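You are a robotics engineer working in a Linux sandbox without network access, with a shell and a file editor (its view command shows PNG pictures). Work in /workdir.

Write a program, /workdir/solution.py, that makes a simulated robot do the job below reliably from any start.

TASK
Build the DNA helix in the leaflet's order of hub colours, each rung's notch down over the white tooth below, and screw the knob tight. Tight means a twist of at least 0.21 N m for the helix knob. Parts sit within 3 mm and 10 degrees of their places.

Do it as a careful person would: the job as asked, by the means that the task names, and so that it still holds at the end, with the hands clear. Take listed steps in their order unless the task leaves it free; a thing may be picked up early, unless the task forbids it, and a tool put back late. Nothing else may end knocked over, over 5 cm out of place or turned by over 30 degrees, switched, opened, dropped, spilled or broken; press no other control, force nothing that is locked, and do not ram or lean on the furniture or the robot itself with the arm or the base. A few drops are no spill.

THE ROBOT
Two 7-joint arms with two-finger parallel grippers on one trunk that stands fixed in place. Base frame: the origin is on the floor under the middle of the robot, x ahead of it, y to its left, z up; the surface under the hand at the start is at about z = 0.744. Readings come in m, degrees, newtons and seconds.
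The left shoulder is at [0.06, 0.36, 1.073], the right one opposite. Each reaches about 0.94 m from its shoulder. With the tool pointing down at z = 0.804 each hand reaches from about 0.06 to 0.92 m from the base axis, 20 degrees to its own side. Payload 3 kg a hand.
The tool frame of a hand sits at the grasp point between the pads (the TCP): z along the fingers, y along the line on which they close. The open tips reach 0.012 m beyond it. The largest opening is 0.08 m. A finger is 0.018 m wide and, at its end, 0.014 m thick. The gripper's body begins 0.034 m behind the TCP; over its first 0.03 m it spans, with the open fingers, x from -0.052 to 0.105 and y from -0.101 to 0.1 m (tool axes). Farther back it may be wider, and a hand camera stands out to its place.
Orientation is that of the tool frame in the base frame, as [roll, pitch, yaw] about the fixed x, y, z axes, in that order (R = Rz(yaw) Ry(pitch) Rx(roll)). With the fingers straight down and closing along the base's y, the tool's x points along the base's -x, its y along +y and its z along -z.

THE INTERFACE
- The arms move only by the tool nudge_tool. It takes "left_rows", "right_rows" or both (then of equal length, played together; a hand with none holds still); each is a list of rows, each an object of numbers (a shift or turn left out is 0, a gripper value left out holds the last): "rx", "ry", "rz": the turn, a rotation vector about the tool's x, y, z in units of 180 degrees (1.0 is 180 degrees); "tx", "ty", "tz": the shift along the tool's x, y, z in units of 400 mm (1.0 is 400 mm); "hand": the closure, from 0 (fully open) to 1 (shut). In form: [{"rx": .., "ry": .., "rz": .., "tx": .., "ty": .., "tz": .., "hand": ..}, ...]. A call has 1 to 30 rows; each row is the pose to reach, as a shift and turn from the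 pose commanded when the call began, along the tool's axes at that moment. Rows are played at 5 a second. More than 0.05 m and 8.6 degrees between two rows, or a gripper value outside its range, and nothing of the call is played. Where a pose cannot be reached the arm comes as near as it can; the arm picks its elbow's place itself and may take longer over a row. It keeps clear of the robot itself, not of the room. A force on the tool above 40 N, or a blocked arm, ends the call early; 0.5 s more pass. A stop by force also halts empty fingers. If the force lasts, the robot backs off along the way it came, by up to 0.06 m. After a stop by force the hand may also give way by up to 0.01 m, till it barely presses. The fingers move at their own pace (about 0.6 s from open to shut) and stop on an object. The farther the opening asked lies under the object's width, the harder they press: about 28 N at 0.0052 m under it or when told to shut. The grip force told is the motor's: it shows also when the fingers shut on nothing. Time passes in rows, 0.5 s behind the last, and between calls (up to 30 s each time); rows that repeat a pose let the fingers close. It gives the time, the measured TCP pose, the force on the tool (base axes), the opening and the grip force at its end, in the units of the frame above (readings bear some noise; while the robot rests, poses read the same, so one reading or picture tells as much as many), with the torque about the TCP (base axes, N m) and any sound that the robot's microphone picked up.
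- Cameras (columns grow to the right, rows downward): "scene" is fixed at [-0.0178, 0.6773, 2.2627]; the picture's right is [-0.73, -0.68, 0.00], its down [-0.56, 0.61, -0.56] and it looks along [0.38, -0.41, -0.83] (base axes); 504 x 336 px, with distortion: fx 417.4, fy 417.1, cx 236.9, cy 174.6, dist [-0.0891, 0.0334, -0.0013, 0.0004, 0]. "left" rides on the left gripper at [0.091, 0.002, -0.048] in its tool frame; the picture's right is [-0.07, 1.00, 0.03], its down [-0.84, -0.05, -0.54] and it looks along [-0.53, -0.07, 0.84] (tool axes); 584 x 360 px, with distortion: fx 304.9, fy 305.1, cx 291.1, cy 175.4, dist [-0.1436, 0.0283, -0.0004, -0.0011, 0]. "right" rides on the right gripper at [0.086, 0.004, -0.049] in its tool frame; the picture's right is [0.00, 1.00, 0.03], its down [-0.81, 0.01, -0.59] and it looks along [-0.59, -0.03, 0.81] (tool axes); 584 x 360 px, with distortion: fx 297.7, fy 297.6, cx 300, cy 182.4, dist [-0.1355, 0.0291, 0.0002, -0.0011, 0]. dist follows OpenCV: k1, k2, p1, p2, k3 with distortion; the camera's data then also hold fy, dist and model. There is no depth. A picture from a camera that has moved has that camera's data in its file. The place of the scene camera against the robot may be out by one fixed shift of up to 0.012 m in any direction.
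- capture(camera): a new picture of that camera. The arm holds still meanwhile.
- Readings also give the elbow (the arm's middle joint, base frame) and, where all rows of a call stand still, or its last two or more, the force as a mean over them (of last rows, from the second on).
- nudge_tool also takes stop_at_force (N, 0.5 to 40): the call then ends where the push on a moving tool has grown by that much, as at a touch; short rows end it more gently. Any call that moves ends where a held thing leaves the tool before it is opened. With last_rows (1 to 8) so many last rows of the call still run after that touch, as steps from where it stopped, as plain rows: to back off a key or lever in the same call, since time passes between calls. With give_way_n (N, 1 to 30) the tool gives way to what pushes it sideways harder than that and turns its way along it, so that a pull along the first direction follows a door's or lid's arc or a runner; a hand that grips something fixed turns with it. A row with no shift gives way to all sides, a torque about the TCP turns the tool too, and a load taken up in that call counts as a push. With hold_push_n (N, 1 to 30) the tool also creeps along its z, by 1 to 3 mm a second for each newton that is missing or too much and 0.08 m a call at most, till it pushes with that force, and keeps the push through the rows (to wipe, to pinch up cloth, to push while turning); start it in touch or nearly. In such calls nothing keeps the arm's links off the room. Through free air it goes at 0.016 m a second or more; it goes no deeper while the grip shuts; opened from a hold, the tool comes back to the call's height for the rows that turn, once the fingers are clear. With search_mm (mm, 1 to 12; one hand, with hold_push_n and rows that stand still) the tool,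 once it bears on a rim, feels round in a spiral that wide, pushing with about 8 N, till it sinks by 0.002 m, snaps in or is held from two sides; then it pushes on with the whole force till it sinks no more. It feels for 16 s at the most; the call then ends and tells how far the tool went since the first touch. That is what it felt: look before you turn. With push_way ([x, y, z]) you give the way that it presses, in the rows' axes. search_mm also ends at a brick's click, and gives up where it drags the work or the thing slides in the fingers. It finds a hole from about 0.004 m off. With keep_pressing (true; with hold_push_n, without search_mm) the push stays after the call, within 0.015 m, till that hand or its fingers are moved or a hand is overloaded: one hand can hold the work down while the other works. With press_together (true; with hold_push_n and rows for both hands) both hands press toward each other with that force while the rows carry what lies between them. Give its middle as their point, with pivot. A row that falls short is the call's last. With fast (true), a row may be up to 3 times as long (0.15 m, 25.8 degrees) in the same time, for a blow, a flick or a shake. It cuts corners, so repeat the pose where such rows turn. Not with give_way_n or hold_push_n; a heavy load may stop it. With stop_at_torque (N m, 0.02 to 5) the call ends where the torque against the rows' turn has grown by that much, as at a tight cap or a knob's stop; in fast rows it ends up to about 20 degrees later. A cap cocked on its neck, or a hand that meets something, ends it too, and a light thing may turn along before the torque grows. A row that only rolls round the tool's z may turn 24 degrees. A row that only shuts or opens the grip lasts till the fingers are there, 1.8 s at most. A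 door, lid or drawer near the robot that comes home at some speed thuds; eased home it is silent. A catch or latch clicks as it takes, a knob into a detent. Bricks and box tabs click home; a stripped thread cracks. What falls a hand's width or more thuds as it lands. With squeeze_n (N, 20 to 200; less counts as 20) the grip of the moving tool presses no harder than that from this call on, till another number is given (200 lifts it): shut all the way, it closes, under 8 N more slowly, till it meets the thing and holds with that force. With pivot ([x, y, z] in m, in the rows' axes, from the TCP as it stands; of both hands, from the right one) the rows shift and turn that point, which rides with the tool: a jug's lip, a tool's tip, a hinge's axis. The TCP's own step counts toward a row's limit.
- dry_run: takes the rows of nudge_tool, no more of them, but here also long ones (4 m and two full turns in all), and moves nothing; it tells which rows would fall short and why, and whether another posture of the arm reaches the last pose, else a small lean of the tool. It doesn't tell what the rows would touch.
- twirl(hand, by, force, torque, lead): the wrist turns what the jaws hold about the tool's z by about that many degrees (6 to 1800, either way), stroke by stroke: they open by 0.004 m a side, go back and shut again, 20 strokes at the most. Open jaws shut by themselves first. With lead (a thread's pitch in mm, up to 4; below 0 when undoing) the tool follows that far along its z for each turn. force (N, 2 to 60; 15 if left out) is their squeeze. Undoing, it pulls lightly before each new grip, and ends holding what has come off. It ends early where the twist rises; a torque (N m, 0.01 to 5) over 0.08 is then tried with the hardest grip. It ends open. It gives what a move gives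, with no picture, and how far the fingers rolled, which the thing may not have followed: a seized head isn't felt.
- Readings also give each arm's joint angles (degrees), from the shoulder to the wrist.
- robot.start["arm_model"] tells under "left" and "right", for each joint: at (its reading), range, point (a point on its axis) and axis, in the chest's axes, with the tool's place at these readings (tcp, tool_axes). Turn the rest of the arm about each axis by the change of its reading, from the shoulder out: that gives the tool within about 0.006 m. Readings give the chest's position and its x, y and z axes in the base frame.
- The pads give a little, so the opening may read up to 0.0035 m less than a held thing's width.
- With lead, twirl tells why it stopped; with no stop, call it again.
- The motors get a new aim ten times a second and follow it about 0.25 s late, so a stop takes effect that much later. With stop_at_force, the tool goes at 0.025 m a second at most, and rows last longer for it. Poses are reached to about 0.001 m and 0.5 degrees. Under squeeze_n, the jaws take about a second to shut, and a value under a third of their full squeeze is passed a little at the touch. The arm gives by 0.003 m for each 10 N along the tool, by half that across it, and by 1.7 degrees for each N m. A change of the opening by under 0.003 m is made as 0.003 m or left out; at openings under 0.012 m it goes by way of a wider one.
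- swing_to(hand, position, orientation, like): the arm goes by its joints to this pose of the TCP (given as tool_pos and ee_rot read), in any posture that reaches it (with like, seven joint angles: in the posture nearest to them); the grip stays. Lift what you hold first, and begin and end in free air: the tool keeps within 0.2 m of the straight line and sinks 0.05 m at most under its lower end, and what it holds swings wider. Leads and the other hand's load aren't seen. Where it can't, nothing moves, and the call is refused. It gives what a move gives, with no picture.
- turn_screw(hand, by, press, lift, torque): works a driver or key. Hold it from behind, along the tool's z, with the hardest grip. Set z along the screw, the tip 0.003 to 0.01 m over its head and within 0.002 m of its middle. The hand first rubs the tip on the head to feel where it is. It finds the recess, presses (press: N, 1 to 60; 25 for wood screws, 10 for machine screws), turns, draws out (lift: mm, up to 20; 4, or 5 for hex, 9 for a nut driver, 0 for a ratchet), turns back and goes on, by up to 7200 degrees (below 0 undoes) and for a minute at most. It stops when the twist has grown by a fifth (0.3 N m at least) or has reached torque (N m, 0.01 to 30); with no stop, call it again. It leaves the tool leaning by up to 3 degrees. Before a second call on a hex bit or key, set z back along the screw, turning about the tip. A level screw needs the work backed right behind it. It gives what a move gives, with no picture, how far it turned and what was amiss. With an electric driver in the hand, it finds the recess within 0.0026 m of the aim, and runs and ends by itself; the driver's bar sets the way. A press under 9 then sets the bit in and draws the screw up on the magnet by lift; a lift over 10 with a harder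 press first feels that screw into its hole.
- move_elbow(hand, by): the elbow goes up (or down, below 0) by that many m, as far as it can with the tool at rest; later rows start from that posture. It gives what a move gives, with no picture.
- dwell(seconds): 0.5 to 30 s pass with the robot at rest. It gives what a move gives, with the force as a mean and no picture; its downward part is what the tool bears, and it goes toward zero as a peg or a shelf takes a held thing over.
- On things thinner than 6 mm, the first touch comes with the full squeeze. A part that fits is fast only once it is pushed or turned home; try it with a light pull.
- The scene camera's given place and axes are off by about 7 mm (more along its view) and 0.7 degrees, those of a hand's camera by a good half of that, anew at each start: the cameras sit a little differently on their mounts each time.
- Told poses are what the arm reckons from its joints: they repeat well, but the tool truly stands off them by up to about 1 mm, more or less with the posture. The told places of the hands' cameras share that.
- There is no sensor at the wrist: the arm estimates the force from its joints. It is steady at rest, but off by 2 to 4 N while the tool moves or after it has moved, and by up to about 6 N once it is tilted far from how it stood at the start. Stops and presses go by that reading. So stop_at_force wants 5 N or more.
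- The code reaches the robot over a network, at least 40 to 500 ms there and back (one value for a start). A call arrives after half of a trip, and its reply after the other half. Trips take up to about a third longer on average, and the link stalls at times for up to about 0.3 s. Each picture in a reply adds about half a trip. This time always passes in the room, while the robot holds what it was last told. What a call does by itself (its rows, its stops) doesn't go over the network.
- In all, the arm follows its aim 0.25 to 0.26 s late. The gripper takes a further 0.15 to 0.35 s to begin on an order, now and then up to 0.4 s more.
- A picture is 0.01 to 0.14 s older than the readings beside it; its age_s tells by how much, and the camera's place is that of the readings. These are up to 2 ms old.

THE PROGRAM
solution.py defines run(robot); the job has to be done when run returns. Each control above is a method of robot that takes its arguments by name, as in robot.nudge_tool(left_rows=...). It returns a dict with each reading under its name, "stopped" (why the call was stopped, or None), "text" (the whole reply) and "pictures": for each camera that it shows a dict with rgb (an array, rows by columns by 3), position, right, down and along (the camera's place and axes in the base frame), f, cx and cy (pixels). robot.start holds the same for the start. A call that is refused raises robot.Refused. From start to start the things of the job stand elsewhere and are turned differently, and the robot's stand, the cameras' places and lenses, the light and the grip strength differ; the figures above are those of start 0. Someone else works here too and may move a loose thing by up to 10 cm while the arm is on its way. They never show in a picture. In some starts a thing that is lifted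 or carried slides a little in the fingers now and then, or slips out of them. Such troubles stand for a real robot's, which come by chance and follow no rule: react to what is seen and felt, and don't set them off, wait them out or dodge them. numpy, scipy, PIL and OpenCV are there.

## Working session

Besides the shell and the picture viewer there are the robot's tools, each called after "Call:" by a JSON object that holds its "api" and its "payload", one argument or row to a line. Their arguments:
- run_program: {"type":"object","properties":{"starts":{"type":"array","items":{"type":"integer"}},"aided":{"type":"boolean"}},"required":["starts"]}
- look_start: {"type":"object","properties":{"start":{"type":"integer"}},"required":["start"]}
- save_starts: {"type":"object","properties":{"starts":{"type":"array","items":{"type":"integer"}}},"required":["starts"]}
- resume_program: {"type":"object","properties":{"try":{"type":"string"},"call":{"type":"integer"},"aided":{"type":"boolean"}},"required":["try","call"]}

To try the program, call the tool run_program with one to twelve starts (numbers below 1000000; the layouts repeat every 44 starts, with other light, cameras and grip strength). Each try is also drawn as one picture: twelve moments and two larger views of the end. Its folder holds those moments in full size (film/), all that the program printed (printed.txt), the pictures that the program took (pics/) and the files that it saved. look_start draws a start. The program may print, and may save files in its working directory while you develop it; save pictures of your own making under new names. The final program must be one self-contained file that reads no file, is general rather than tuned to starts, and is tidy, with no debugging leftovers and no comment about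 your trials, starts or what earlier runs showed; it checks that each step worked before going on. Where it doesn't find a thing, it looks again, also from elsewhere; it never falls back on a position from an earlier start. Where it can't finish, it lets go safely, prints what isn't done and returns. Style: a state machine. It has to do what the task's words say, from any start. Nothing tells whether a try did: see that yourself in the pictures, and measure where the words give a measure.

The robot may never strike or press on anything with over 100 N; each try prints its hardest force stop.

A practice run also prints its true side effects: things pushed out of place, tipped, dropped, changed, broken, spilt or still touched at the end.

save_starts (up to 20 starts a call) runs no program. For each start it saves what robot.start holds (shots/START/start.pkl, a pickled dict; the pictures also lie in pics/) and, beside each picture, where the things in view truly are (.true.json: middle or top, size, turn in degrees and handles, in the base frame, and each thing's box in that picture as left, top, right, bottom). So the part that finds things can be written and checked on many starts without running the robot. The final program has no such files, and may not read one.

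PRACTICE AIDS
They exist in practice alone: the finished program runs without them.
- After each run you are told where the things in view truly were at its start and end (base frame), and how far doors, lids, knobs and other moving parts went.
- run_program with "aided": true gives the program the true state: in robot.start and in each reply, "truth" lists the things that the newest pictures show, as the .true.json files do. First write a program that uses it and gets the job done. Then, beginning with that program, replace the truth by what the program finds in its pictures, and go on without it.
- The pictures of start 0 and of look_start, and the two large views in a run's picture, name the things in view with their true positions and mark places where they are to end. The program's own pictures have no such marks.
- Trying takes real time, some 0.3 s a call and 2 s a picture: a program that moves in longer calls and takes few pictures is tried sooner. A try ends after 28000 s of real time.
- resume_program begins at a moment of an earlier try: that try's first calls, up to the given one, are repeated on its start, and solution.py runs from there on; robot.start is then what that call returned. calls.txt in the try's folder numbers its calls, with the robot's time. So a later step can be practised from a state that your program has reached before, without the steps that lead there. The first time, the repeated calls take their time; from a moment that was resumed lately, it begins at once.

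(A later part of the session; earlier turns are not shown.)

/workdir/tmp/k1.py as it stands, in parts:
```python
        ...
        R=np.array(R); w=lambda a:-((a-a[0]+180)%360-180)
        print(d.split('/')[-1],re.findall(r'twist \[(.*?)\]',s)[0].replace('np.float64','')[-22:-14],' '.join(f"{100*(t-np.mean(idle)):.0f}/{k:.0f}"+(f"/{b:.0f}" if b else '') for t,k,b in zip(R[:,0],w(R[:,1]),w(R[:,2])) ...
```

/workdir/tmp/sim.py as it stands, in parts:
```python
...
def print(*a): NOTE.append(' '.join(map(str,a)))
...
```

```bash
cd /workdir; grep "twist \[" runs/051_start34/log.txt | tail -1 | sed 's/np.float64//g' | cut -c1-700; awk '{n=substr($1,2)+0} n>=1044 && n<=1091' runs/051_start34/log.txt | cut -c1-230
```

```text
[2406 3696s] twist [(0.10208333333333333), (0.10541666666666666), (0.12499999999999999), (0.13583333333333333), (0.008333333333333335), (0.17541666666666664), (0.09541666666666668), (0.10250000000000002), (0.16958333333333334), (0.12333333333333334), (0.14750000000000002), (0.12583333333333335), (0.12333333333333332), (0.07958333333333331), (0.16625), (0.1275), (0.27625), (0.2041666666666667), (0.15166666666666667), (0.11416666666666667), (0.23125)] [0.59, -0.068, 0.92] yaw 78.0 tilt 0 z [0.909, 0.93] [0.59, -0.068, 0.829] yaw -169.0 tilt 0 z [0.734, 0.925]
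[1044 1791s]   capture right 38
[1044 1791s] knobgap -0.32 State.TIGHTEN [0.59, -0.069, 0.92] yaw 84.0 tilt 0 z [0.909, 0.93]
[1044 1791s] STATE tighten level 10
[1045 1793s]     nudge r 1 {} [0.5337, -0.1332, 1.0264] [179.9, 27.1, -126.3] F [-1.4, 1.6, -0.1] T [0.08, -0.13, -0.18] op 0.0497 J [46, -9, -21, 143, 25, 23, -51]  [84.0, -167.0]
[1046 1794s]     nudge r 1 {} [0.5337, -0.1332, 1.0264] [179.9, 27.1, -126.3] F [-1.4, 1.5, -0.1] T [0.08, -0.12, -0.17] op 0.0497 J [46, -9, -21, 143, 25, 23, -51]  [84.0, -167.0]
[1047 1797s]     nudge r 13 {} [0.5896, -0.0694, 0.9819] [179.8, -0.1, -46.0] F [0.3, -1.3, -0.2] T [0.12, 0.08, -0.09] op 0.0497 J [48, 16, -21, 112, 7, 53, -110]  [84.0, -167.0]
[1048 1801s]     nudge r 18 {'stop_at_force': 8.0} [0.5893, -0.0696, 0.9316] [179.8, -0.1, -46.1] F [-0.6, -0.1, -0.3] T [0.08, 0.1, 0.0] op 0.0497 J [47, 20, -19, 114, 9, 47, -111]  [84.0, -167.0]
[1049 1803s]     nudge r 1 {} [0.5898, -0.0691, 0.9316] [179.8, -0.1, -46.1] F [-0.6, -0.6, -0.3] T [0.14, 0.08, -0.02] op 0.0311 J [47, 20, -19, 114, 9, 47, -111]  [84.0, -167.0]
[1050 1803s]     nudge r 1 {} [0.5898, -0.0691, 0.9316] [179.8, -0.1, -46.1] F [-0.6, -0.6, -0.3] T [0.15, 0.09, 0.0] op 0.0311 J [47, 20, -19, 114, 9, 47, -111]  [84.0, -167.0]
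[1051 1805s]     nudge r 1 {} [0.5898, -0.0691, 0.9316] [179.8, -0.1, -46.1] F [-0.6, -0.7, -0.2] T [0.14, 0.09, -0.01] op 0.05 J [47, 20, -19, 114, 9, 47, -111]  [84.0, -167.0]
[1052 1805s]     nudge r 1 {} [0.5898, -0.0691, 0.9316] [179.8, -0.1, -46.1] F [-0.6, -0.7, -0.3] T [0.14, 0.09, -0.01] op 0.05 J [47, 20, -19, 114, 9, 47, -111]  [84.0, -167.0]
[1053 1806s]     nudge r 3 {} [0.5898, -0.0692, 0.9317] [179.8, -0.1, -51.0] F [-0.6, 0.8, -0.1] T [0.09, 0.11, -0.06] op 0.05 J [48, 20, -20, 114, 9, 47, -106]  [84.0, -167.0]
[1054 1808s]     nudge r 3 {} [0.5897, -0.0693, 0.9318] [179.8, -0.1, -56.1] F [0.3, 0.7, -0.4] T [0.09, 0.16, 0.02] op 0.05 J [48, 20, -20, 114, 9, 47, -101]  [84.0, -167.0]
[1055 1809s]     nudge r 3 {} [0.5897, -0.0693, 0.9319] [179.8, -0.1, -61.0] F [1.4, -0.9, -0.4] T [0.2, 0.27, -0.01] op 0.05 J [49, 20, -21, 114, 10, 47, -97]  [84.0, -167.0]
[1056 1810s]     nudge r 3 {} [0.5898, -0.0694, 0.9319] [179.8, -0.1, -65.9] F [0.0, -1.0, 0.3] T [0.21, 0.05, -0.04] op 0.05 J [49, 21, -22, 114, 10, 47, -92]  [84.0, -167.0]
[1057 1811s]     nudge r 3 {} [0.5898, -0.0695, 0.932] [179.8, -0.1, -70.9] F [1.0, 0.2, 0.8] T [0.02, 0.15, -0.1] op 0.05 J [50, 21, -22, 114, 10, 47, -87]  [84.0, -167.0]
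[1058 1812s]     nudge r 3 {} [0.5899, -0.0696, 0.9321] [179.9, -0.1, -76.2] F [2.3, 0.0, 0.2] T [0.04, 0.24, 0.0] op 0.05 J [50, 21, -23, 114, 11, 47, -82]  [84.0, -167.0]
[1059 1814s]     nudge r 3 {} [0.5898, -0.0695, 0.9322] [179.9, -0.1, -81.1] F [1.4, -0.4, 0.4] T [0.12, 0.27, -0.05] op 0.05 J [51, 21, -23, 114, 11, 47, -78]  [84.0, -167.0]
[1060 1815s]     nudge r 3 {} [0.5896, -0.0692, 0.932] [179.9, -0.1, -86.0] F [0.5, -1.0, 0.9] T [0.21, 0.16, -0.12] op 0.05 J [53, 21, -26, 114, 12, 47, -74]  [84.0, -167.0]
[1061 1816s]     nudge r 3 {} [0.5897, -0.0695, 0.9322] [179.9, -0.1, -91.0] F [-0.9, 0.5, 1.4] T [0.07, -0.08, 0.04] op 0.05 J [54, 21, -26, 114, 13, 47, -69]  [84.0, -167.0]
[1062 1817s]     nudge r 3 {} [0.5897, -0.0695, 0.9323] [179.9, 0.0, -96.0] F [1.7, -0.2, 0.7] T [0.06, 0.15, -0.06] op 0.05 J [54, 21, -27, 114, 13, 48, -64]  [84.0, -167.0]
[1063 1818s]     nudge r 3 {} [0.5898, -0.0696, 0.9323] [179.9, 0.0, -101.0] F [1.4, -0.8, -1.0] T [0.09, 0.18, 0.02] op 0.05 J [55, 22, -28, 114, 13, 48, -59]  [84.0, -167.0]
[1064 1819s]     nudge r 3 {} [0.59, -0.0695, 0.9322] [179.9, 0.0, -106.3] F [-0.2, -0.9, 1.5] T [0.08, 0.06, 0.06] op 0.05 J [56, 22, -28, 114, 14, 48, -54]  [84.0, -167.0]
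[1065 1820s]     nudge r 3 {} [0.5897, -0.0689, 0.932] [179.9, 0.0, -111.1] F [1.7, -0.4, 0.9] T [0.15, 0.22, 0.03] op 0.05 J [56, 22, -29, 114, 14, 48, -50]  [84.0, -167.0]
[1066 1822s]     nudge r 3 {} [0.5897, -0.0689, 0.9321] [179.9, 0.0, -116.0] F [-0.6, 1.1, 1.6] T [-0.01, 0.01, -0.01] op 0.05 J [57, 22, -29, 114, 14, 48, -45]  [84.0, -167.0]
[1067 1823s]     nudge r 3 {} [0.5899, -0.0691, 0.9322] [179.9, 0.0, -121.0] F [0.8, 0.2, 1.1] T [0.02, 0.11, 0.0] op 0.05 J [57, 22, -30, 114, 15, 48, -40]  [84.0, -167.0]
[1068 1824s]     nudge r 3 {} [0.5899, -0.0692, 0.9322] [179.9, 0.0, -126.1] F [0.5, -0.5, 0.9] T [0.12, 0.06, 0.08] op 0.05 J [58, 22, -31, 114, 15, 48, -35]  [84.0, -167.0]
[1069 1825s]     nudge r 3 {} [0.5899, -0.0692, 0.9323] [179.9, 0.0, -131.1] F [0.5, 0.1, 2.4] T [0.06, 0.08, 0.02] op 0.05 J [58, 22, -31, 114, 16, 48, -30]  [84.0, -167.0]
[1070 1826s]     nudge r 3 {} [0.5901, -0.0694, 0.9325] [179.9, 0.0, -136.4] F [0.7, 0.8, -0.3] T [-0.03, 0.14, 0.02] op 0.05 J [61, 23, -34, 114, 17, 48, -26]  [84.0, -167.0]
[1071 1828s]     nudge r 3 {} [0.5894, -0.0692, 0.932] [179.9, 0.0, -141.0] F [1.2, 0.8, 0.7] T [-0.08, 0.18, 0.06] op 0.05 J [61, 23, -34, 114, 17, 48, -22]  [84.0, -167.0]
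[1072 1829s]     nudge r 3 {} [0.5894, -0.0694, 0.932] [179.9, 0.0, -146.3] F [0.6, -0.4, -0.9] T [0.07, 0.15, -0.01] op 0.05 J [62, 23, -35, 114, 18, 48, -17]  [84.0, -167.0]
[1073 1830s]     nudge r 3 {} [0.5895, -0.0694, 0.932] [179.9, 0.0, -151.0] F [0.3, -0.3, 1.4] T [0.09, 0.13, 0.08] op 0.05 J [62, 23, -36, 114, 18, 48, -12]  [84.0, -167.0]
[1074 1831s]     nudge r 3 {} [0.5896, -0.0694, 0.9321] [179.9, 0.0, -156.0] F [-0.2, 0.4, -1.4] T [0.0, 0.16, 0.04] op 0.05 J [63, 23, -36, 114, 18, 48, -8]  [84.0, -167.0]
[1075 1832s]     nudge r 3 {} [0.5896, -0.0695, 0.9322] [179.9, 0.1, -161.0] F [0.5, 1.0, 0.9] T [-0.1, 0.17, 0.05] op 0.05 J [64, 24, -37, 114, 19, 48, -3]  [84.0, -167.0]
[1076 1833s]     nudge r 3 {} [0.5894, -0.0689, 0.9323] [179.9, 0.1, -166.3] F [1.8, -0.5, 0.9] T [0.1, 0.26, 0.13] op 0.05 J [64, 24, -38, 114, 19, 48, 2]  [84.0, -167.0]
[1077 1837s]     nudge r 17 {} [0.5894, -0.0696, 0.9318] [179.8, 0.0, -46.0] F [2.1, 1.9, 0.5] T [0.01, 0.2, -0.04] op 0.05 J [47, 20, -19, 114, 9, 47, -111]  [84.0, -167.0]
[1078 1839s]     nudge r 1 {} [0.5899, -0.0693, 0.9318] [179.8, 0.0, -46.0] F [5.4, 3.5, 0.2] T [0.07, 0.26, -0.02] op 0.0311 J [47, 20, -19, 114, 9, 47, -111]  [84.0, -167.0]
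[1079 1840s]     nudge r 1 {} [0.5899, -0.0693, 0.9318] [179.8, 0.0, -46.0] F [5.2, 3.4, 0.2] T [0.04, 0.3, -0.04] op 0.0311 J [47, 20, -19, 114, 9, 47, -111]  [84.0, -167.0]
[1080 1842s]     nudge r 8 {'hold_push_n': 10.0} [0.5899, -0.0693, 0.9317] [-179.9, -0.1, -46.0] F [1.9, 0.9, 11.6] T [0.08, 0.3, 0.01] op 0.0311 J [47, 20, -19, 114, 9, 47, -111]  [84.0, -167.0]
[1081 1843s]     nudge r 3 {'hold_push_n': 10.0} [0.59, -0.0692, 0.9306] [180.0, 0.0, -51.1] F [-3.8, -1.1, 9.6] T [0.07, 0.04, 0.02] op 0.0311 J [47, 20, -19, 114, 9, 47, -106]  [84.0, -167.0]
[1082 1844s]     nudge r 3 {'hold_push_n': 10.0} [0.5897, -0.0692, 0.9296] [-179.7, 0.0, -55.8] F [-1.9, -0.7, 11.6] T [0.05, 0.16, -0.04] op 0.0311 J [48, 20, -20, 115, 10, 46, -102]  [84.0, -167.0]
[1083 1845s]     nudge r 3 {'hold_push_n': 10.0} [0.5901, -0.0695, 0.9289] [-179.9, 0.2, -60.9] F [-1.6, -0.1, 8.1] T [0.01, 0.19, 0.08] op 0.0311 J [48, 21, -20, 114, 10, 46, -97]  [83.0, -167.0]
[1084 1846s]     nudge r 3 {'hold_push_n': 10.0} [0.59, -0.0697, 0.9282] [-179.8, 0.3, -65.6] F [-2.3, -0.6, 10.0] T [-0.14, 0.2, 0.08] op 0.0311 J [48, 21, -21, 115, 10, 46, -93]  [83.0, -167.0]
[1085 1848s]     nudge r 3 {'hold_push_n': 10.0} [0.5898, -0.0697, 0.9274] [-179.8, 0.0, -70.9] F [-0.7, -0.9, 7.8] T [-0.06, 0.11, 0.22] op 0.0308 J [49, 21, -22, 115, 10, 46, -87]  [83.0, -167.0]
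[1086 1849s]     nudge r 3 {'hold_push_n': 10.0} [0.5896, -0.0699, 0.9266] [-179.9, 0.2, -75.9] F [-3.0, -1.3, 9.8] T [-0.14, -0.2, 0.06] op 0.0304 J [50, 21, -22, 115, 11, 46, -83]  [83.0, -167.0]
[1087 1850s]     nudge r 1 {} [0.5896, -0.0699, 0.9266] [-179.9, 0.2, -75.9] F [-1.2, 1.5, 1.5] T [-0.14, -0.21, -0.08] op 0.0504 J [50, 21, -22, 115, 11, 46, -83]  [83.0, -167.0]
[1088 1851s]     nudge r 1 {} [0.5896, -0.0699, 0.9266] [-179.9, 0.2, -75.9] F [-1.3, 1.5, 1.5] T [-0.14, -0.21, -0.08] op 0.0504 J [50, 21, -22, 115, 11, 46, -83]  [83.0, -167.0]
[1089 1852s]     nudge r 1 {} [0.5896, -0.0699, 0.9266] [-179.9, 0.2, -75.9] F [-1.2, 1.4, 1.6] T [-0.13, -0.2, -0.08] op 0.0801 J [50, 21, -22, 115, 11, 46, -83]  [83.0, -167.0]
[1090 1853s]     nudge r 1 {} [0.5896, -0.0699, 0.9266] [-179.9, 0.2, -75.9] F [-1.2, 1.5, 1.5] T [-0.14, -0.21, -0.08] op 0.0801 J [50, 21, -22, 115, 11, 46, -83]  [83.0, -167.0]
[1091 1855s]     nudge r 6 {} [0.5893, -0.0699, 0.9729] [-179.9, 0.2, -75.9] F [1.1, -0.3, -0.9] T [-0.02, 0.11, -0.04] op 0.0801 J [50, 17, -22, 113, 8, 52, -81]  [83.0, -167.0]
[1091 1855s] twist [np.float64(0.10208333333333333)] [0.59, -0.069, 0.92] yaw 83.0 tilt 0 z [0.909, 0.93] [0.59, -0.069, 0.829] yaw -167.0 tilt 0 z [0.734, 0.925]
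[1091 1855s] STATE check_knob level 10
```

```bash
cd /workdir; for f in runs/0[3-5]*/log.txt; do l=$(grep "twist \[" $f | tail -1 | sed 's/np.float64//g' | sed 's/\(\.[0-9][0-9]\)[0-9]*)/\1)/g' | cut -d']' -f2 | cut -c1-160); [ -n "$l" ] && echo "$f $l"; done | grep "), (" ; grep -h "twist of" runs/04[2-7]*/printed.txt | sed 's/.*twist of//' | sort | uniq -c; grep "twist of" runs/*start34/printed.txt runs/*start78/printed.txt
```

```text
runs/033_start113/log.txt  twist [(0.04), (0.37)
runs/033_start23/log.txt  twist [(0.14), (0.22), (0.36)
runs/034_start20/log.txt  twist [(0.12), (0.16), (0.32)
runs/034_start28/log.txt  twist [(0.13), (0.32)
runs/034_start29/log.txt  twist [(0.17), (0.34)
runs/034_start33/log.txt  twist [(0.05), (0.23), (0.30)
runs/035_start107/log.txt  twist [(0.12), (0.31)
runs/035_start26/log.txt  twist [(0.07), (0.11), (0.35)
runs/035_start34/log.txt  twist [(0.19), (0.24), (0.23)
runs/035_start36/log.txt  twist [(0.02), (0.17), (0.36)
runs/039_start176/log.txt  twist [(0.10), (0.04), (0.32)
runs/039_start180/log.txt  twist [(0.09), (0.20), (0.30)
runs/039_start193/log.txt  twist [(0.08), (0.23), (0.33)
runs/039_start194/log.txt  twist [(0.29), (0.27)
runs/042_start194/log.txt  twist [(0.26), (0.30)
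runs/043_start34/log.txt  twist [(0.13), (0.31)
runs/044_start34/log.txt  twist [(0.25), (0.24)
runs/046_start34/log.txt  twist [(0.21), (0.24)
runs/050_start41/log.txt  twist [(0.28), (0.25)
runs/051_start34/log.txt  twist [(0.10), (0.10), (0.12), (0.13), (0.00), (0.17), (0.09), (0.10), (0.16), (0.12), (0.14), (0.12), (0.12), (0.07), (0.16), (0.12), (0.27), (0.20), (0.15), 
      1  0.25 N m.
      1  0.26 N m.
      1  0.29 N m.
      2  0.30 N m.
      6  0.32 N m.
      2  0.33 N m.
      3  0.34 N m.
      1  0.35 N m.
      1  0.38 N m.
      2  0.39 N m.
      1  0.42 N m.
      1  0.43 N m.
      1  0.45 N m.
runs/035_start34/printed.txt:[1290] The helix is built, and the knob took a twist of 0.24 N m.
runs/039_start34/printed.txt:[1180] The helix is built, and the knob took a twist of 0.31 N m.
runs/043_start34/printed.txt:[1617] The helix is built, and the knob took a twist of 0.32 N m.
runs/044_start34/printed.txt:[1863] The helix is built, and the knob took a twist of 0.26 N m.
runs/046_start34/printed.txt:[1627] The helix is built, and the knob took a twist of 0.25 N m.
runs/051_start34/printed.txt:[2423] The helix is built, and the knob took a twist of 0.28 N m.grep: runs/*start78/printed.txt: No such file or directory
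```

```bash
cd /workdir; cat > tmp/tq.py <<'E'
import re,sys,glob,numpy as np
np.set_printoptions(precision=2,suppress=True,linewidth=220)
def strokes(f):
    out=[];cur=None
    for l in open(f):
        if 'STATE' in l:
            cur=dict(idle=[],load=[],z=[],k=[],s=[],F=[],Fi=[]) if 'tighten' in l else None
            if cur is not None: out.append(cur)
        elif cur is not None and re.search(r'nudge . 3 ',l):
            v=[eval(x) for x in re.findall(r'\[[-\d., e]+\]',l)]
            if len(v)<5: continue
            if 'hold_push' in l:
                cur['load'].append(v[3][2]);cur['z'].append(v[0][2]);cur['F'].append(v[2][2])
                if len(v)>5 and len(v[5])==2: cur['k'].append(v[5][0]);cur['s'].append(v[5][1])
            else: cur['idle'].append(v[3][2]);cur['Fi'].append(v[2][2])
            cur['hand']=l.split()[3]
    return out
if __name__=='__main__':
  for f in sys.argv[1:]:
    S=[s for s in strokes(f) if len(s['idle'])>=24]
    if not S: continue
    print(f,len(S),S[0]['hand'])
    I=np.array([s['idle'][-24:] for s in S]); print('  idle by 6', I.reshape(len(S),4,6).mean((0,2)), 'sd',(I-I.mean(0)).std().round(3) if len(S)>2 else np.diff(I).std().round(3)/1.41,'Fi',np.mean([s['Fi'][-24:] for s in S]).round(1))
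    if len(S)>5:
        n=max(len(s['load']) for s in S); L=np.array([s['load']+[np.nan]*(n-len(s['load'])) for s in S]); print(L); print('  mean',np.nanmean(L,0)); print('  idle',I.mean(0))
    else:
        for s in S:
            print('  load',np.array(s['load'])-np.mean(s['idle'][-24:][:12]), 'dz',round((s['z'][-1]-s['z'][0])*1000,1))
            if s['k']: print('     knob',((np.array(s['k'])-s['k'][0]+180)%360-180).astype(int),'stand',(np.array(s['s'])-s['s'][0]).astype(int))
E
python3 tmp/tq.py runs/051_start34/log.txt runs/04[346]_start34/log.txt runs/050_*/log.txt; grep -h "grasp_force" -r runs/050_start34/log.txt | head -3
```

```text
runs/051_start34/log.txt 21 r
  idle by 6 [-0.09 -0.1  -0.09 -0.08] sd 0.072 Fi -0.1
[[ 0.02 -0.04  0.08  0.08  0.22  0.06]
 [-0.03 -0.02 -0.05 -0.05  0.02  0.04]
 [ 0.03 -0.03  0.01  0.    0.08   nan]
 [ 0.03  0.02  0.   -0.01   nan   nan]
 [-0.05 -0.06 -0.08 -0.13 -0.07   nan]
 [-0.04  0.    0.09  0.16  0.09  0.1 ]
 [-0.08 -0.02  0.02 -0.06  0.09   nan]
 [ 0.05 -0.06 -0.05  0.08   nan   nan]
 [ 0.13  0.17  0.06 -0.01  0.04 -0.03]
 [ 0.07 -0.02 -0.04 -0.08  0.11  0.16]
 [ 0.08 -0.01 -0.03 -0.05  0.05  0.08]
 [-0.02 -0.07 -0.1   0.04  0.03  0.12]
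 [ 0.08  0.08  0.09  0.04   nan   nan]
 [ 0.05 -0.08 -0.11 -0.04 -0.01   nan]
 [ 0.2   0.08 -0.01  0.03  0.08   nan]
 [ 0.08  0.   -0.08  0.02  0.1    nan]
 [ 0.04  0.15  0.15  0.23  0.25  0.24]
 [ 0.13  0.17  0.1  -0.03   nan   nan]
 [ 0.08  0.04 -0.01  0.06  0.12  0.11]
 [ 0.08  0.04  0.09 -0.07 -0.06   nan]
 [ 0.09  0.12  0.16  0.12  0.06   nan]]
  mean [0.05 0.02 0.01 0.02 0.07 0.1 ]
  idle [-0.1  -0.08 -0.09 -0.09 -0.09 -0.1  -0.1  -0.09 -0.09 -0.1  -0.1  -0.1  -0.11 -0.08 -0.1  -0.1  -0.09 -0.08 -0.08 -0.09 -0.07 -0.07 -0.09 -0.08]
runs/043_start34/log.txt 2 r
  idle by 6 [-0.12 -0.12 -0.09 -0.09] sd 0.04539007092198582 Fi -0.1
  load [0.13 0.16 0.19 0.1  0.13] dz -3.4
     knob [0 0 0 0 0] stand [0 0 0 0 0]
  load [0.15 0.25 0.3  0.28 0.15 0.28 0.38 0.29 0.31 0.37] dz 0.0
     knob [  0   0   0  -1  -1  -1  -6 -10 -11 -11] stand [0 0 0 0 0 0 0 0 0 0]
runs/044_start34/log.txt 2 l
  idle by 6 [0.23 0.25 0.19 0.18] sd 0.06170212765957447 Fi -0.1
  load [ 0.08 -0.    0.08  0.15  0.17 -0.01 -0.1  -0.    0.1   0.04  0.1   0.16  0.33  0.19  0.13  0.18  0.19  0.37  0.26  0.08 -0.01 -0.08  0.01  0.07] dz -3.8
     knob [  0  -5  -5 -10 -15 -20 -25 -29 -34 -39 -43 -47 -48 -51 -52 -52 -56 -60 -60 -60 -60 -60 -60 -60] stand [ 0  0  0  0  0  0  0  0  0  0  0  0  0  0 -1 -1 -1 -1 -1 -1 -1 -1 -1 -1]
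  load [ 0.21  0.26  0.11 -0.02 -0.12  0.14  0.13  0.23  0.2   0.18  0.2   0.13  0.12 -0.01  0.11  0.09] dz -4.1
     knob [ 0  0  0  0  0 -1 -1 -2 -2 -2 -2 -3 -3 -3 -3 -3] stand [0 0 0 0 0 0 0 0 0 0 0 0 0 0 0 0]
runs/046_start34/log.txt 2 r
  idle by 6 [-0.13 -0.11 -0.05 -0.08] sd 0.04042553191489362 Fi -0.1
  load [0.05 0.17 0.12 0.22 0.21 0.16 0.25 0.27 0.04 0.23 0.29 0.12 0.08 0.14 0.11 0.25 0.26 0.15 0.22 0.22 0.18 0.11 0.09 0.09] dz -3.7
     knob [  0   0   0   0   0   0  -3  -7 -11 -12 -12 -12 -12 -12 -12 -12 -13 -13 -13 -13 -13 -13 -13 -13] stand [ 0 -1 -1 -1 -1 -1 -2 -2 -2 -3 -3 -3 -3 -3 -3 -3 -3 -3 -3 -3 -3 -3 -3 -3]
  load [0.37 0.32 0.29 0.22 0.25 0.26 0.37] dz -4.6
     knob [0 0 0 0 0 0 0] stand [0 0 0 0 0 0 0]
runs/050_start12/log.txt 1 r
  idle by 6 [-0.05 -0.12 -0.01 -0.09] sd 0.03971631205673759 Fi -1.8
  load [0.23 0.22 0.24 0.4  0.43] dz -0.6
     knob [ 0  0  0 -2 -6] stand [ 0 -1 -1 -1 -2]
runs/050_start14/log.txt 1 r
  idle by 6 [-0.05 -0.01 -0.05 -0.01] sd 0.036170212765957444 Fi 0.9
  load [0.32 0.32 0.35 0.35] dz -0.6
     knob [ 0 -4 -4 -5] stand [ 0  0  0 -1]
runs/050_start144/log.txt 1 r
  idle by 6 [-0.03  0.01  0.03 -0.07] sd 0.062411347517730496 Fi -0.3
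  load [0.21 0.21 0.29 0.18 0.31 0.32 0.36 0.37] dz -0.7
     knob [  0   0  -1  -1  -2  -5  -9 -12] stand [ 0  0  0  0 -1 -3 -4 -6]
runs/050_start24/log.txt 1 r
  idle by 6 [-0.02 -0.07 -0.05 -0.07] sd 0.04680851063829788 Fi 0.5
  load [0.27 0.27 0.13 0.1  0.17 0.32 0.47 0.41] dz -1.3
     knob [ 0  0  0  0  0 -3 -7 -8] stand [ 0  0  0  0 -1 -1 -3 -4]
runs/050_start38/log.txt 1 l
  idle by 6 [-0.14 -0.07 -0.05 -0.08] sd 0.06028368794326242 Fi 1.0
  load [0.28 0.25 0.17 0.23 0.21 0.23 0.32 0.21 0.39 0.42] dz -1.8
     knob [  0   0  -2  -6  -8  -8 -12 -16 -20 -24] stand [0 0 0 0 0 0 0 0 0 0]
runs/050_start41/log.txt 2 r
  idle by 6 [0.02 0.03 0.   0.03] sd 0.08085106382978724 Fi -0.3
  load [ 0.2   0.34  0.13  0.3   0.35 -0.03] dz -3.7
     knob [ 0  0  0  0  0 -1] stand [0 0 0 0 0 0]
  load [0.2  0.13 0.32 0.21 0.2  0.25 0.41] dz -4.0
     knob [0 0 0 0 0 0 0] stand [0 0 0 0 0 0 0]
runs/050_start42/log.txt 1 r
  idle by 6 [0.2  0.16 0.22 0.24] sd 0.05035460992907801 Fi 0.3
  load [0.1  0.23 0.24 0.31 0.38 0.36 0.51] dz -1.2
     knob [  0   0  -1  -5 -10 -14 -18] stand [ 0  0  0  0  0 -1 -1]
runs/050_start5283/log.txt 1 l
  idle by 6 [-0.08 -0.13 -0.08 -0.08] sd 0.10212765957446808 Fi 0.6
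  load [0.06 0.29 0.29 0.57 0.49] dz -1.2
     knob [ 0  0 -1 -5 -9] stand [0 0 0 0 0]
runs/050_start6/log.txt 1 r
  idle by 6 [-0.01  0.1   0.04  0.04] sd 0.06099290780141844 Fi -0.9
  load [0.25 0.4  0.37 0.34] dz -0.8
     knob [ 0 -4 -6 -7] stand [0 0 0 0]
runs/050_start8/log.txt 1 r
  idle by 6 [-0.2  -0.24 -0.15 -0.13] sd 0.07588652482269503 Fi 0.5
  load [0.39 0.38 0.33 0.2  0.33 0.33 0.24 0.35 0.46] dz -1.2
     knob [  0  -2  -2  -2  -2  -2  -7 -10 -15] stand [ 0  0  0  0  0  0 -1 -3 -4]
```

```bash
cd /workdir; grep -c "hold_push_n" runs/*/log.txt | grep -v ":0" | head -40; grep -oh "hold_push_n': [0-9.]*" runs/*/log.txt | sort | uniq -c; ls -t tmp/*.py | head -60; grep -l "twirl" runs/0[0-2]*/calls.txt
```

```text
runs/021_start2/log.txt:8
runs/021_start3/log.txt:45
runs/024_start27/log.txt:40
runs/024_start6/log.txt:7
runs/025_start13/log.txt:16
runs/025_start42/log.txt:32
runs/026_start7/log.txt:1
runs/033_start113/log.txt:35
runs/033_start23/log.txt:55
runs/033_start95/log.txt:5
runs/034_start20/log.txt:64
runs/034_start21/log.txt:21
runs/034_start22/log.txt:8
runs/034_start28/log.txt:36
runs/034_start29/log.txt:47
runs/034_start31/log.txt:23
runs/034_start33/log.txt:61
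runs/035_start107/log.txt:31
runs/035_start125/log.txt:4
runs/035_start26/log.txt:59
runs/035_start34/log.txt:41
runs/035_start36/log.txt:60
runs/035_start39/log.txt:11
runs/035_start41/log.txt:16
runs/035_start43/log.txt:19
runs/035_start99/log.txt:13
runs/038_start34/log.txt:16
runs/039_start176/log.txt:60
runs/039_start180/log.txt:64
runs/039_start181/log.txt:14
runs/039_start186/log.txt:9
runs/039_start192/log.txt:17
runs/039_start193/log.txt:62
runs/039_start194/log.txt:35
runs/039_start208/log.txt:21
runs/039_start30/log.txt:4
runs/039_start34/log.txt:24
runs/039_start38/log.txt:19
runs/039_start40/log.txt:3
runs/040_start192/log.txt:6
   1460 hold_push_n': 10.0
     16 hold_push_n': 4.0
      5 hold_push_n': 6.0
tmp/tq.py
tmp/extra.py
tmp/t34b.py
tmp/ed13.py
tmp/ortho.py
tmp/t34.py
tmp/t22.py
tmp/standviews.py
tmp/knobtest.py
tmp/rungwalls.py
tmp/knobplans.py
tmp/firstlast.py
tmp/win.py
tmp/solution_v11.py
tmp/g10.py
tmp/g9.py
tmp/e52.py
tmp/g8.py
tmp/g7.py
tmp/e51.py
tmp/g6.py
tmp/e50.py
tmp/g5.py
tmp/g4.py
tmp/g3.py
tmp/m4.py
tmp/g2.py
tmp/g1.py
tmp/e16.py
tmp/q16.py
tmp/q15.py
tmp/rp.py
tmp/e15.py
tmp/q14.py
tmp/q13.py
tmp/m3.py
tmp/q12.py
tmp/e14.py
tmp/q11.py
tmp/q10.py
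tmp/q9.py
tmp/k3.py
tmp/k2.py
tmp/m2.py
tmp/solution_v9.py
tmp/e13.py
tmp/e12.py
tmp/e11.py
tmp/q8.py
tmp/e10.py
tmp/q7.py
tmp/e9.py
tmp/q6.py
tmp/ro.py
tmp/lay.py
tmp/c6.py
tmp/c5.py
tmp/c4.py
tmp/c3.py
tmp/x2.py
runs/021_start2/calls.txt
runs/021_start25/calls.txt
runs/021_start3/calls.txt
runs/024_start27/calls.txt
runs/024_start6/calls.txt
runs/025_start13/calls.txt
runs/025_start42/calls.txt
```

```bash
cd /workdir; grep -l "hold_push_n': 4.0" runs/*/log.txt; f=$(grep -l "hold_push_n': 4.0" runs/*/log.txt | head -1); grep -n -B12 -A25 "hold_push_n': 4.0" $f | cut -c1-250 | grep -v TEXT | head -90; for f in runs/021_start*/log.txt; do echo $f; grep -A1 "twirl" $f | cut -c1-330 | head -12; done
```

```text
runs/038_start34/log.txt
117-[1187 1928s]     nudge r 3 {} [0.5914, -0.0671, 0.9288] [180.0, 0.0, 179.3] F [1.8, 2.3, 0.4] T [-0.03, 0.15, 0.1] op 0.0311 J [39, 20, -10, 114, 5, 46, 26]  [-59.0, -167.0]
118-[1188 1930s]     nudge r 3 {} [0.5914, -0.0671, 0.9288] [-180.0, 0.0, 174.5] F [0.7, 0.0, 0.7] T [0.08, 0.03, 0.05] op 0.0311 J [39, 20, -11, 114, 5, 46, 31]  [-59.0, -167.0]
119-[1189 1931s]     nudge r 3 {} [0.5913, -0.0672, 0.9289] [-180.0, 0.0, 169.3] F [-0.5, -1.3, 1.5] T [0.14, -0.16, 0.15] op 0.0311 J [40, 20, -12, 114, 5, 46, 36]  [-59.0, -167.0]
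120-[1190 1932s]     nudge r 3 {} [0.5914, -0.0672, 0.9289] [180.0, 0.1, 164.4] F [0.3, -3.4, 2.1] T [0.08, -0.08, 0.13] op 0.0311 J [40, 20, -12, 114, 6, 46, 41]  [-59.0, -167.0]
121-[1191 1933s]     nudge r 3 {} [0.5911, -0.0671, 0.9288] [180.0, 0.1, 159.3] F [0.7, -2.4, 1.0] T [-0.08, 0.06, 0.12] op 0.0311 J [41, 20, -13, 114, 6, 46, 46]  [-59.0, -167.0]
122-[1192 1934s]     nudge r 3 {} [0.5909, -0.0671, 0.9288] [-180.0, 0.1, 154.2] F [-0.5, -0.4, 1.3] T [0.05, 0.04, -0.02] op 0.0311 J [42, 20, -14, 114, 6, 46, 50]  [-59.0, -167.0]
123-[1192 1934s] RES redo grip 19.7 -4/74/-167 -11/69/-167 -11/64/-167 -1/59/-167 -8/54/-167 -9/49/-167 -9/44/-167 -13/39/-167 -17/34/-167 -10/29/-167 -7/24/-167 -12/19/-167 -8/14/-167 -6/9/-167 -3/4/-167 3/-1/-167 -1/-6/-167 6/-11/-167 12/-16/-167 1
124-[1193 1936s]     nudge r 1 {} [0.5909, -0.0671, 0.9288] [-180.0, 0.1, 154.2] F [-0.4, 0.0, 1.3] T [0.02, 0.01, -0.12] op 0.05 J [42, 20, -14, 114, 6, 46, 50]  [-59.0, -167.0]
125-[1194 1936s]     nudge r 1 {} [0.5909, -0.0671, 0.9288] [-180.0, 0.1, 154.2] F [-0.3, 0.0, 1.3] T [0.02, 0.02, -0.12] op 0.05 J [42, 20, -14, 114, 6, 46, 50]  [-59.0, -167.0]
126-[1195 1940s]     nudge r 15 {} [0.5905, -0.0672, 0.9284] [179.9, 0.2, -106.4] F [0.7, 0.3, 0.3] T [0.0, 0.08, 0.03] op 0.05 J [27, 20, 2, 114, -1, 46, -44]  [-59.0, -167.0]
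127-[1196 1942s]     nudge r 1 {} [0.5907, -0.0672, 0.9284] [179.9, 0.2, -106.5] F [0.6, 0.1, 0.1] T [0.0, 0.05, 0.04] op 0.0311 J [27, 20, 2, 114, -1, 46, -44]  [-59.0, -167.0]
128-[1197 1942s]     nudge r 1 {} [0.5907, -0.0672, 0.9284] [179.9, 0.2, -106.5] F [0.5, 0.0, 0.1] T [-0.01, 0.05, 0.05] op 0.0311 J [27, 20, 2, 114, -1, 46, -44]  [-59.0, -167.0]
129:[1198 1944s]     nudge r 3 {'hold_push_n': 4.0} [0.591, -0.0663, 0.9282] [180.0, 0.3, -110.8] F [1.9, -0.3, 3.6] T [0.18, 0.16, 0.22] op 0.0311 J [28, 20, 2, 114, 0, 46, -40]  [-59.0, -167.0]
130:[1199 1945s]     nudge r 3 {'hold_push_n': 4.0} [0.591, -0.067, 0.9278] [179.9, 0.2, -115.9] F [0.0, -1.0, 3.7] T [0.34, 0.11, 0.03] op 0.0311 J [28, 20, 1, 114, 0, 46, -35]  [-59.0, -167.0]
131:[1200 1946s]     nudge r 3 {'hold_push_n': 4.0} [0.5911, -0.0669, 0.9273] [179.9, -0.1, -121.0] F [-1.7, -0.5, 2.4] T [0.11, 0.08, 0.04] op 0.0308 J [29, 20, 0, 114, 0, 46, -30]  [-59.0, -167.0]
132:[1201 1947s]     nudge r 3 {'hold_push_n': 4.0} [0.5912, -0.0663, 0.9271] [-180.0, 0.1, -125.8] F [2.3, 0.8, 3.6] T [0.06, 0.08, -0.02] op 0.0304 J [29, 20, 0, 114, 0, 46, -25]  [-59.0, -167.0]
133:[1202 1948s]     nudge r 3 {'hold_push_n': 4.0} [0.5909, -0.0668, 0.9269] [179.9, 0.0, -131.1] F [0.4, 0.3, 4.4] T [0.09, 0.11, 0.09] op 0.0301 J [30, 20, -1, 114, 1, 46, -20]  [-59.0, -167.0]
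134:[1203 1950s]     nudge r 3 {'hold_push_n': 4.0} [0.5909, -0.0668, 0.9267] [179.9, 0.1, -135.9] F [1.4, -1.5, 4.2] T [0.07, 0.22, 0.22] op 0.0308 J [31, 20, -2, 114, 1, 46, -16]  [-60.0, -167.0]
135:[1204 1951s]     nudge r 3 {'hold_push_n': 4.0} [0.5909, -0.0668, 0.9266] [180.0, 0.2, -140.9] F [4.1, 1.1, 2.6] T [0.04, 0.18, 0.18] op 0.0311 J [31, 20, -2, 114, 1, 46, -11]  [-60.0, -167.0]
136:[1205 1952s]     nudge r 3 {'hold_push_n': 4.0} [0.5911, -0.0669, 0.9263] [-180.0, -0.2, -146.1] F [0.4, 0.0, 4.8] T [0.12, 0.24, 0.17] op 0.0315 J [32, 20, -3, 114, 2, 46, -6]  [-60.0, -167.0]
137:[1206 1953s]     nudge r 3 {'hold_push_n': 4.0} [0.591, -0.067, 0.9262] [180.0, -0.2, -151.1] F [0.0, -1.1, 2.5] T [0.06, 0.03, 0.08] op 0.0315 J [32, 20, -4, 114, 2, 46, -1]  [-60.0, -167.0]
138:[1207 1954s]     nudge r 3 {'hold_push_n': 4.0} [0.5912, -0.0669, 0.9259] [-180.0, -0.1, -156.2] F [0.5, 1.6, 3.6] T [-0.23, -0.01, -0.02] op 0.0311 J [33, 20, -4, 114, 2, 46, 4]  [-60.0, -167.0]
139:[1208 1955s]     nudge r 3 {'hold_push_n': 4.0} [0.5909, -0.0672, 0.9256] [-180.0, 0.1, -161.4] F [2.6, 0.3, 4.6] T [0.16, 0.16, -0.05] op 0.0308 J [34, 20, -5, 114, 2, 46, 9]  [-60.0, -167.0]
140:[1209 1956s]     nudge r 3 {'hold_push_n': 4.0} [0.5908, -0.0673, 0.9254] [-180.0, 0.1, -166.0] F [1.3, -0.6, 5.4] T [0.08, 0.22, -0.04] op 0.0304 J [34, 20, -6, 114, 3, 46, 13]  [-60.0, -167.0]
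141:[1210 1958s]     nudge r 3 {'hold_push_n': 4.0} [0.5909, -0.0672, 0.9254] [-179.9, -0.2, -170.8] F [-0.2, 0.5, 4.0] T [-0.02, 0.08, 0.16] op 0.0304 J [35, 20, -6, 114, 3, 46, 18]  [-60.0, -167.0]
142:[1211 1959s]     nudge r 3 {'hold_push_n': 4.0} [0.591, -0.0672, 0.9252] [-179.9, -0.2, -175.9] F [0.3, 0.6, 1.7] T [-0.02, 0.04, 0.14] op 0.0304 J [36, 20, -7, 114, 3, 46, 23]  [-60.0, -168.0]
143:[1212 1960s]     nudge r 3 {'hold_push_n': 4.0} [0.5913, -0.067, 0.9249] [-180.0, 0.0, 178.9] F [0.3, 0.5, 5.8] T [-0.02, 0.06, 0.01] op 0.0308 J [36, 20, -8, 114, 4, 46, 27]  [-60.0, -168.0]
144:[1213 1961s]     nudge r 3 {'hold_push_n': 4.0} [0.591, -0.0671, 0.9247] [180.0, 0.0, 174.1] F [-0.7, -0.3, 4.2] T [0.11, -0.09, 0.06] op 0.0311 J [37, 20, -8, 114, 4, 46, 32]  [-61.0, -168.0]
145-[1213 1961s] RES p4 grip 20.2 22/-59/-167 3/-59/-167 4/-59/-167 -2/-59/-167 9/-59/-167 22/-60/-167 18/-60/-167 17/-60/-167 8/-60/-167 -2/-60/-167 -5/-60/-167 -4/-60/-167 16/-60/-167 14/-60/-168 1/-60/-168 6/-61/-168
146-[1214 1962s]     nudge r 1 {} [0.5907, -0.0672, 0.9236] [180.0, 0.0, 173.6] F [-0.7, -0.8, 1.2] T [0.16, -0.06, -0.19] op 0.05 J [37, 20, -8, 114, 4, 46, 33]  [-61.0, -168.0]
147-[1215 1963s]     nudge r 1 {} [0.5908, -0.0672, 0.9237] [180.0, 0.0, 173.6] F [-0.7, -0.8, 1.3] T [0.15, -0.07, -0.19] op 0.05 J [37, 20, -8, 114, 4, 46, 33]  [-61.0, -168.0]
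148-[1216 1966s]     nudge r 12 {} [0.5907, -0.0672, 0.9291] [-179.9, -0.1, -106.1] F [0.2, -0.4, 0.5] T [0.2, 0.04, -0.07] op 0.05 J [25, 20, 4, 114, -2, 46, -44]  [-61.0, -168.0]
149-[1217 1980s]     twirl r 0 {'hand': 'right', 'by': 180, 'lead': 1.25, 'force': 60, 'torque': 0.3} [0.5906, -0.0672, 0.9291] [180.0, -0.1, -135.7] F [0.1, -1.1, 1.4] T [0.15, 0.11, -0.06] op 0.0486 J [29, 20, 0, 114, 0, 46, -15] STOP the twist at 
151-[1217 1980s] RES twirl [-61.0, -168.0]
152-[1218 1982s]     nudge r 1 {} [0.5906, -0.0672, 0.9291] [180.0, -0.1, -135.7] F [0.0, -1.1, 1.5] T [0.14, 0.1, -0.06] op 0.0794 J [29, 20, 0, 114, 0, 46, -15]  [-61.0, -168.0]
153-[1219 1983s]     nudge r 1 {} [0.5906, -0.0672, 0.9291] [180.0, -0.1, -135.7] F [0.1, -1.1, 1.5] T [0.15, 0.1, -0.06] op 0.0794 J [29, 20, 0, 114, 0, 46, -15]  [-61.0, -168.0]
154-[1220 1984s]     nudge r 6 {} [0.5912, -0.0673, 0.9793] [180.0, -0.1, -135.7] F [-1.0, 0.2, 0.3] T [-0.01, -0.03, -0.15] op 0.0794 J [28, 16, 0, 112, 0, 53, -15]  [-61.0, -168.0]
155-[1220 1984s] END cpu 1 MB 97
runs/021_start2/log.txt
[955 1676s]     twirl r 0 {'hand': 'right', 'by': 1440.0, 'lead': 1.25, 'force': 8} [0.5848, -0.0474, 0.9424] [-180.0, -0.6, 74.8] F [1.3, -0.5, 0.2] T [0.18, 0.14, -0.32] op 0.0485 J [75, 27, -48, 112, 26, 52, 119]  
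[955 1676s]      TEXT stops so far: 1 | fingers rolled: 1080.0 | strokes: 7
[956 1742s]     twirl r 0 {'hand': 'right', 'by': np.float64(1149.4676448539194), 'lead': 1.25, 'force': 8} [0.5849, -0.0474, 0.9412] [-180.0, -0.8, 74.5] F [0.5, -2.0, -1.2] T [0.29, 0.09, -0.2] op 0.0481 J [75, 28, -48, 112, 27, 51, 119]  
[956 1742s]      TEXT stops so far: 1 | fingers rolled: 900.0 | strokes: 6
[957 1772s]     twirl r 0 {'hand': 'right', 'by': np.float64(249.4676448539194), 'lead': 1.25, 'force': 8} [0.5847, -0.0479, 0.9402] [179.7, 0.2, -173.8] F [0.9, -2.0, -1.2] T [0.41, 0.22, -0.22] op 0.0481 J [47, 20, -17, 113, 8, 48, 19]  
[957 1772s]      TEXT stops so far: 1 | fingers rolled: 250.0 | strokes: 3
runs/021_start24/log.txt
runs/021_start25/log.txt
[858 1625s]     twirl r 0 {'hand': 'right', 'by': 1440.0, 'lead': 1.25, 'force': 8} [0.6835, -0.0429, 0.9455] [179.1, -0.4, 101.9] F [1.9, 0.3, -0.8] T [0.0, 0.14, 0.03] op 0.0477 J [32, 33, -6, 90, 4, 56, 103]  
[858 1625s]      TEXT fingers rolled: 1050.0 | strokes: 7
[859 1688s]     twirl r 0 {'hand': 'right', 'by': np.float64(1078.4747515219992), 'lead': 1.25, 'force': 8} [0.6834, -0.0424, 0.9416] [179.9, -0.1, 101.6] F [2.1, 0.1, -1.4] T [-0.05, 0.24, -0.16] op 0.0477 J [34, 34, -8, 89, 5, 57, 102]  
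[859 1688s]      TEXT fingers rolled: 900.0 | strokes: 6
[860 1713s]     twirl r 0 {'hand': 'right', 'by': np.float64(178.47475152199922), 'lead': 1.25, 'force': 8} [0.6831, -0.0425, 0.9405] [-180.0, -0.1, 104.0] F [2.8, 0.3, -1.3] T [-0.07, 0.29, -0.01] op 0.0474 J [33, 34, -8, 89, 5, 57, 100]  
[860 1713s]      TEXT fingers rolled: 178.0 | strokes: 3
runs/021_start3/log.txt
[841 1386s]     twirl l 0 {'hand': 'left', 'by': 1440.0, 'lead': 1.25, 'force': 8} [0.7467, 0.0528, 0.9402] [-179.4, 0.0, -49.5] F [0.4, -0.8, -0.7] T [0.15, 0.1, -0.21] op 0.0481 J [1, 51, 35, 70, -29, 68, -192]  
[841 1386s]      TEXT fingers rolled: 1060.0 | strokes: 7
[842 1446s]     twirl l 0 {'hand': 'left', 'by': np.float64(1104.7126701453417), 'lead': 1.25, 'force': 8} [0.7462, 0.0531, 0.9364] [179.7, -0.4, -50.1] F [0.7, -0.1, 0.5] T [0.17, -0.07, -0.13] op 0.0481 J [0, 51, 37, 70, -30, 68, -193]  
[842 1446s]      TEXT fingers rolled: 900.0 | strokes: 6
[843 1472s]     twirl l 0 {'hand': 'left', 'by': np.float64(204.7126701453417), 'lead': 1.25, 'force': 8} [0.7464, 0.0528, 0.9359] [-179.8, 0.6, 106.7] F [0.2, -2.6, -0.9] T [0.35, -0.16, -0.12] op 0.0481 J [16, 46, 12, 71, -8, 64, -45]  
[843 1472s]      TEXT fingers rolled: 205.0 | strokes: 3
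```

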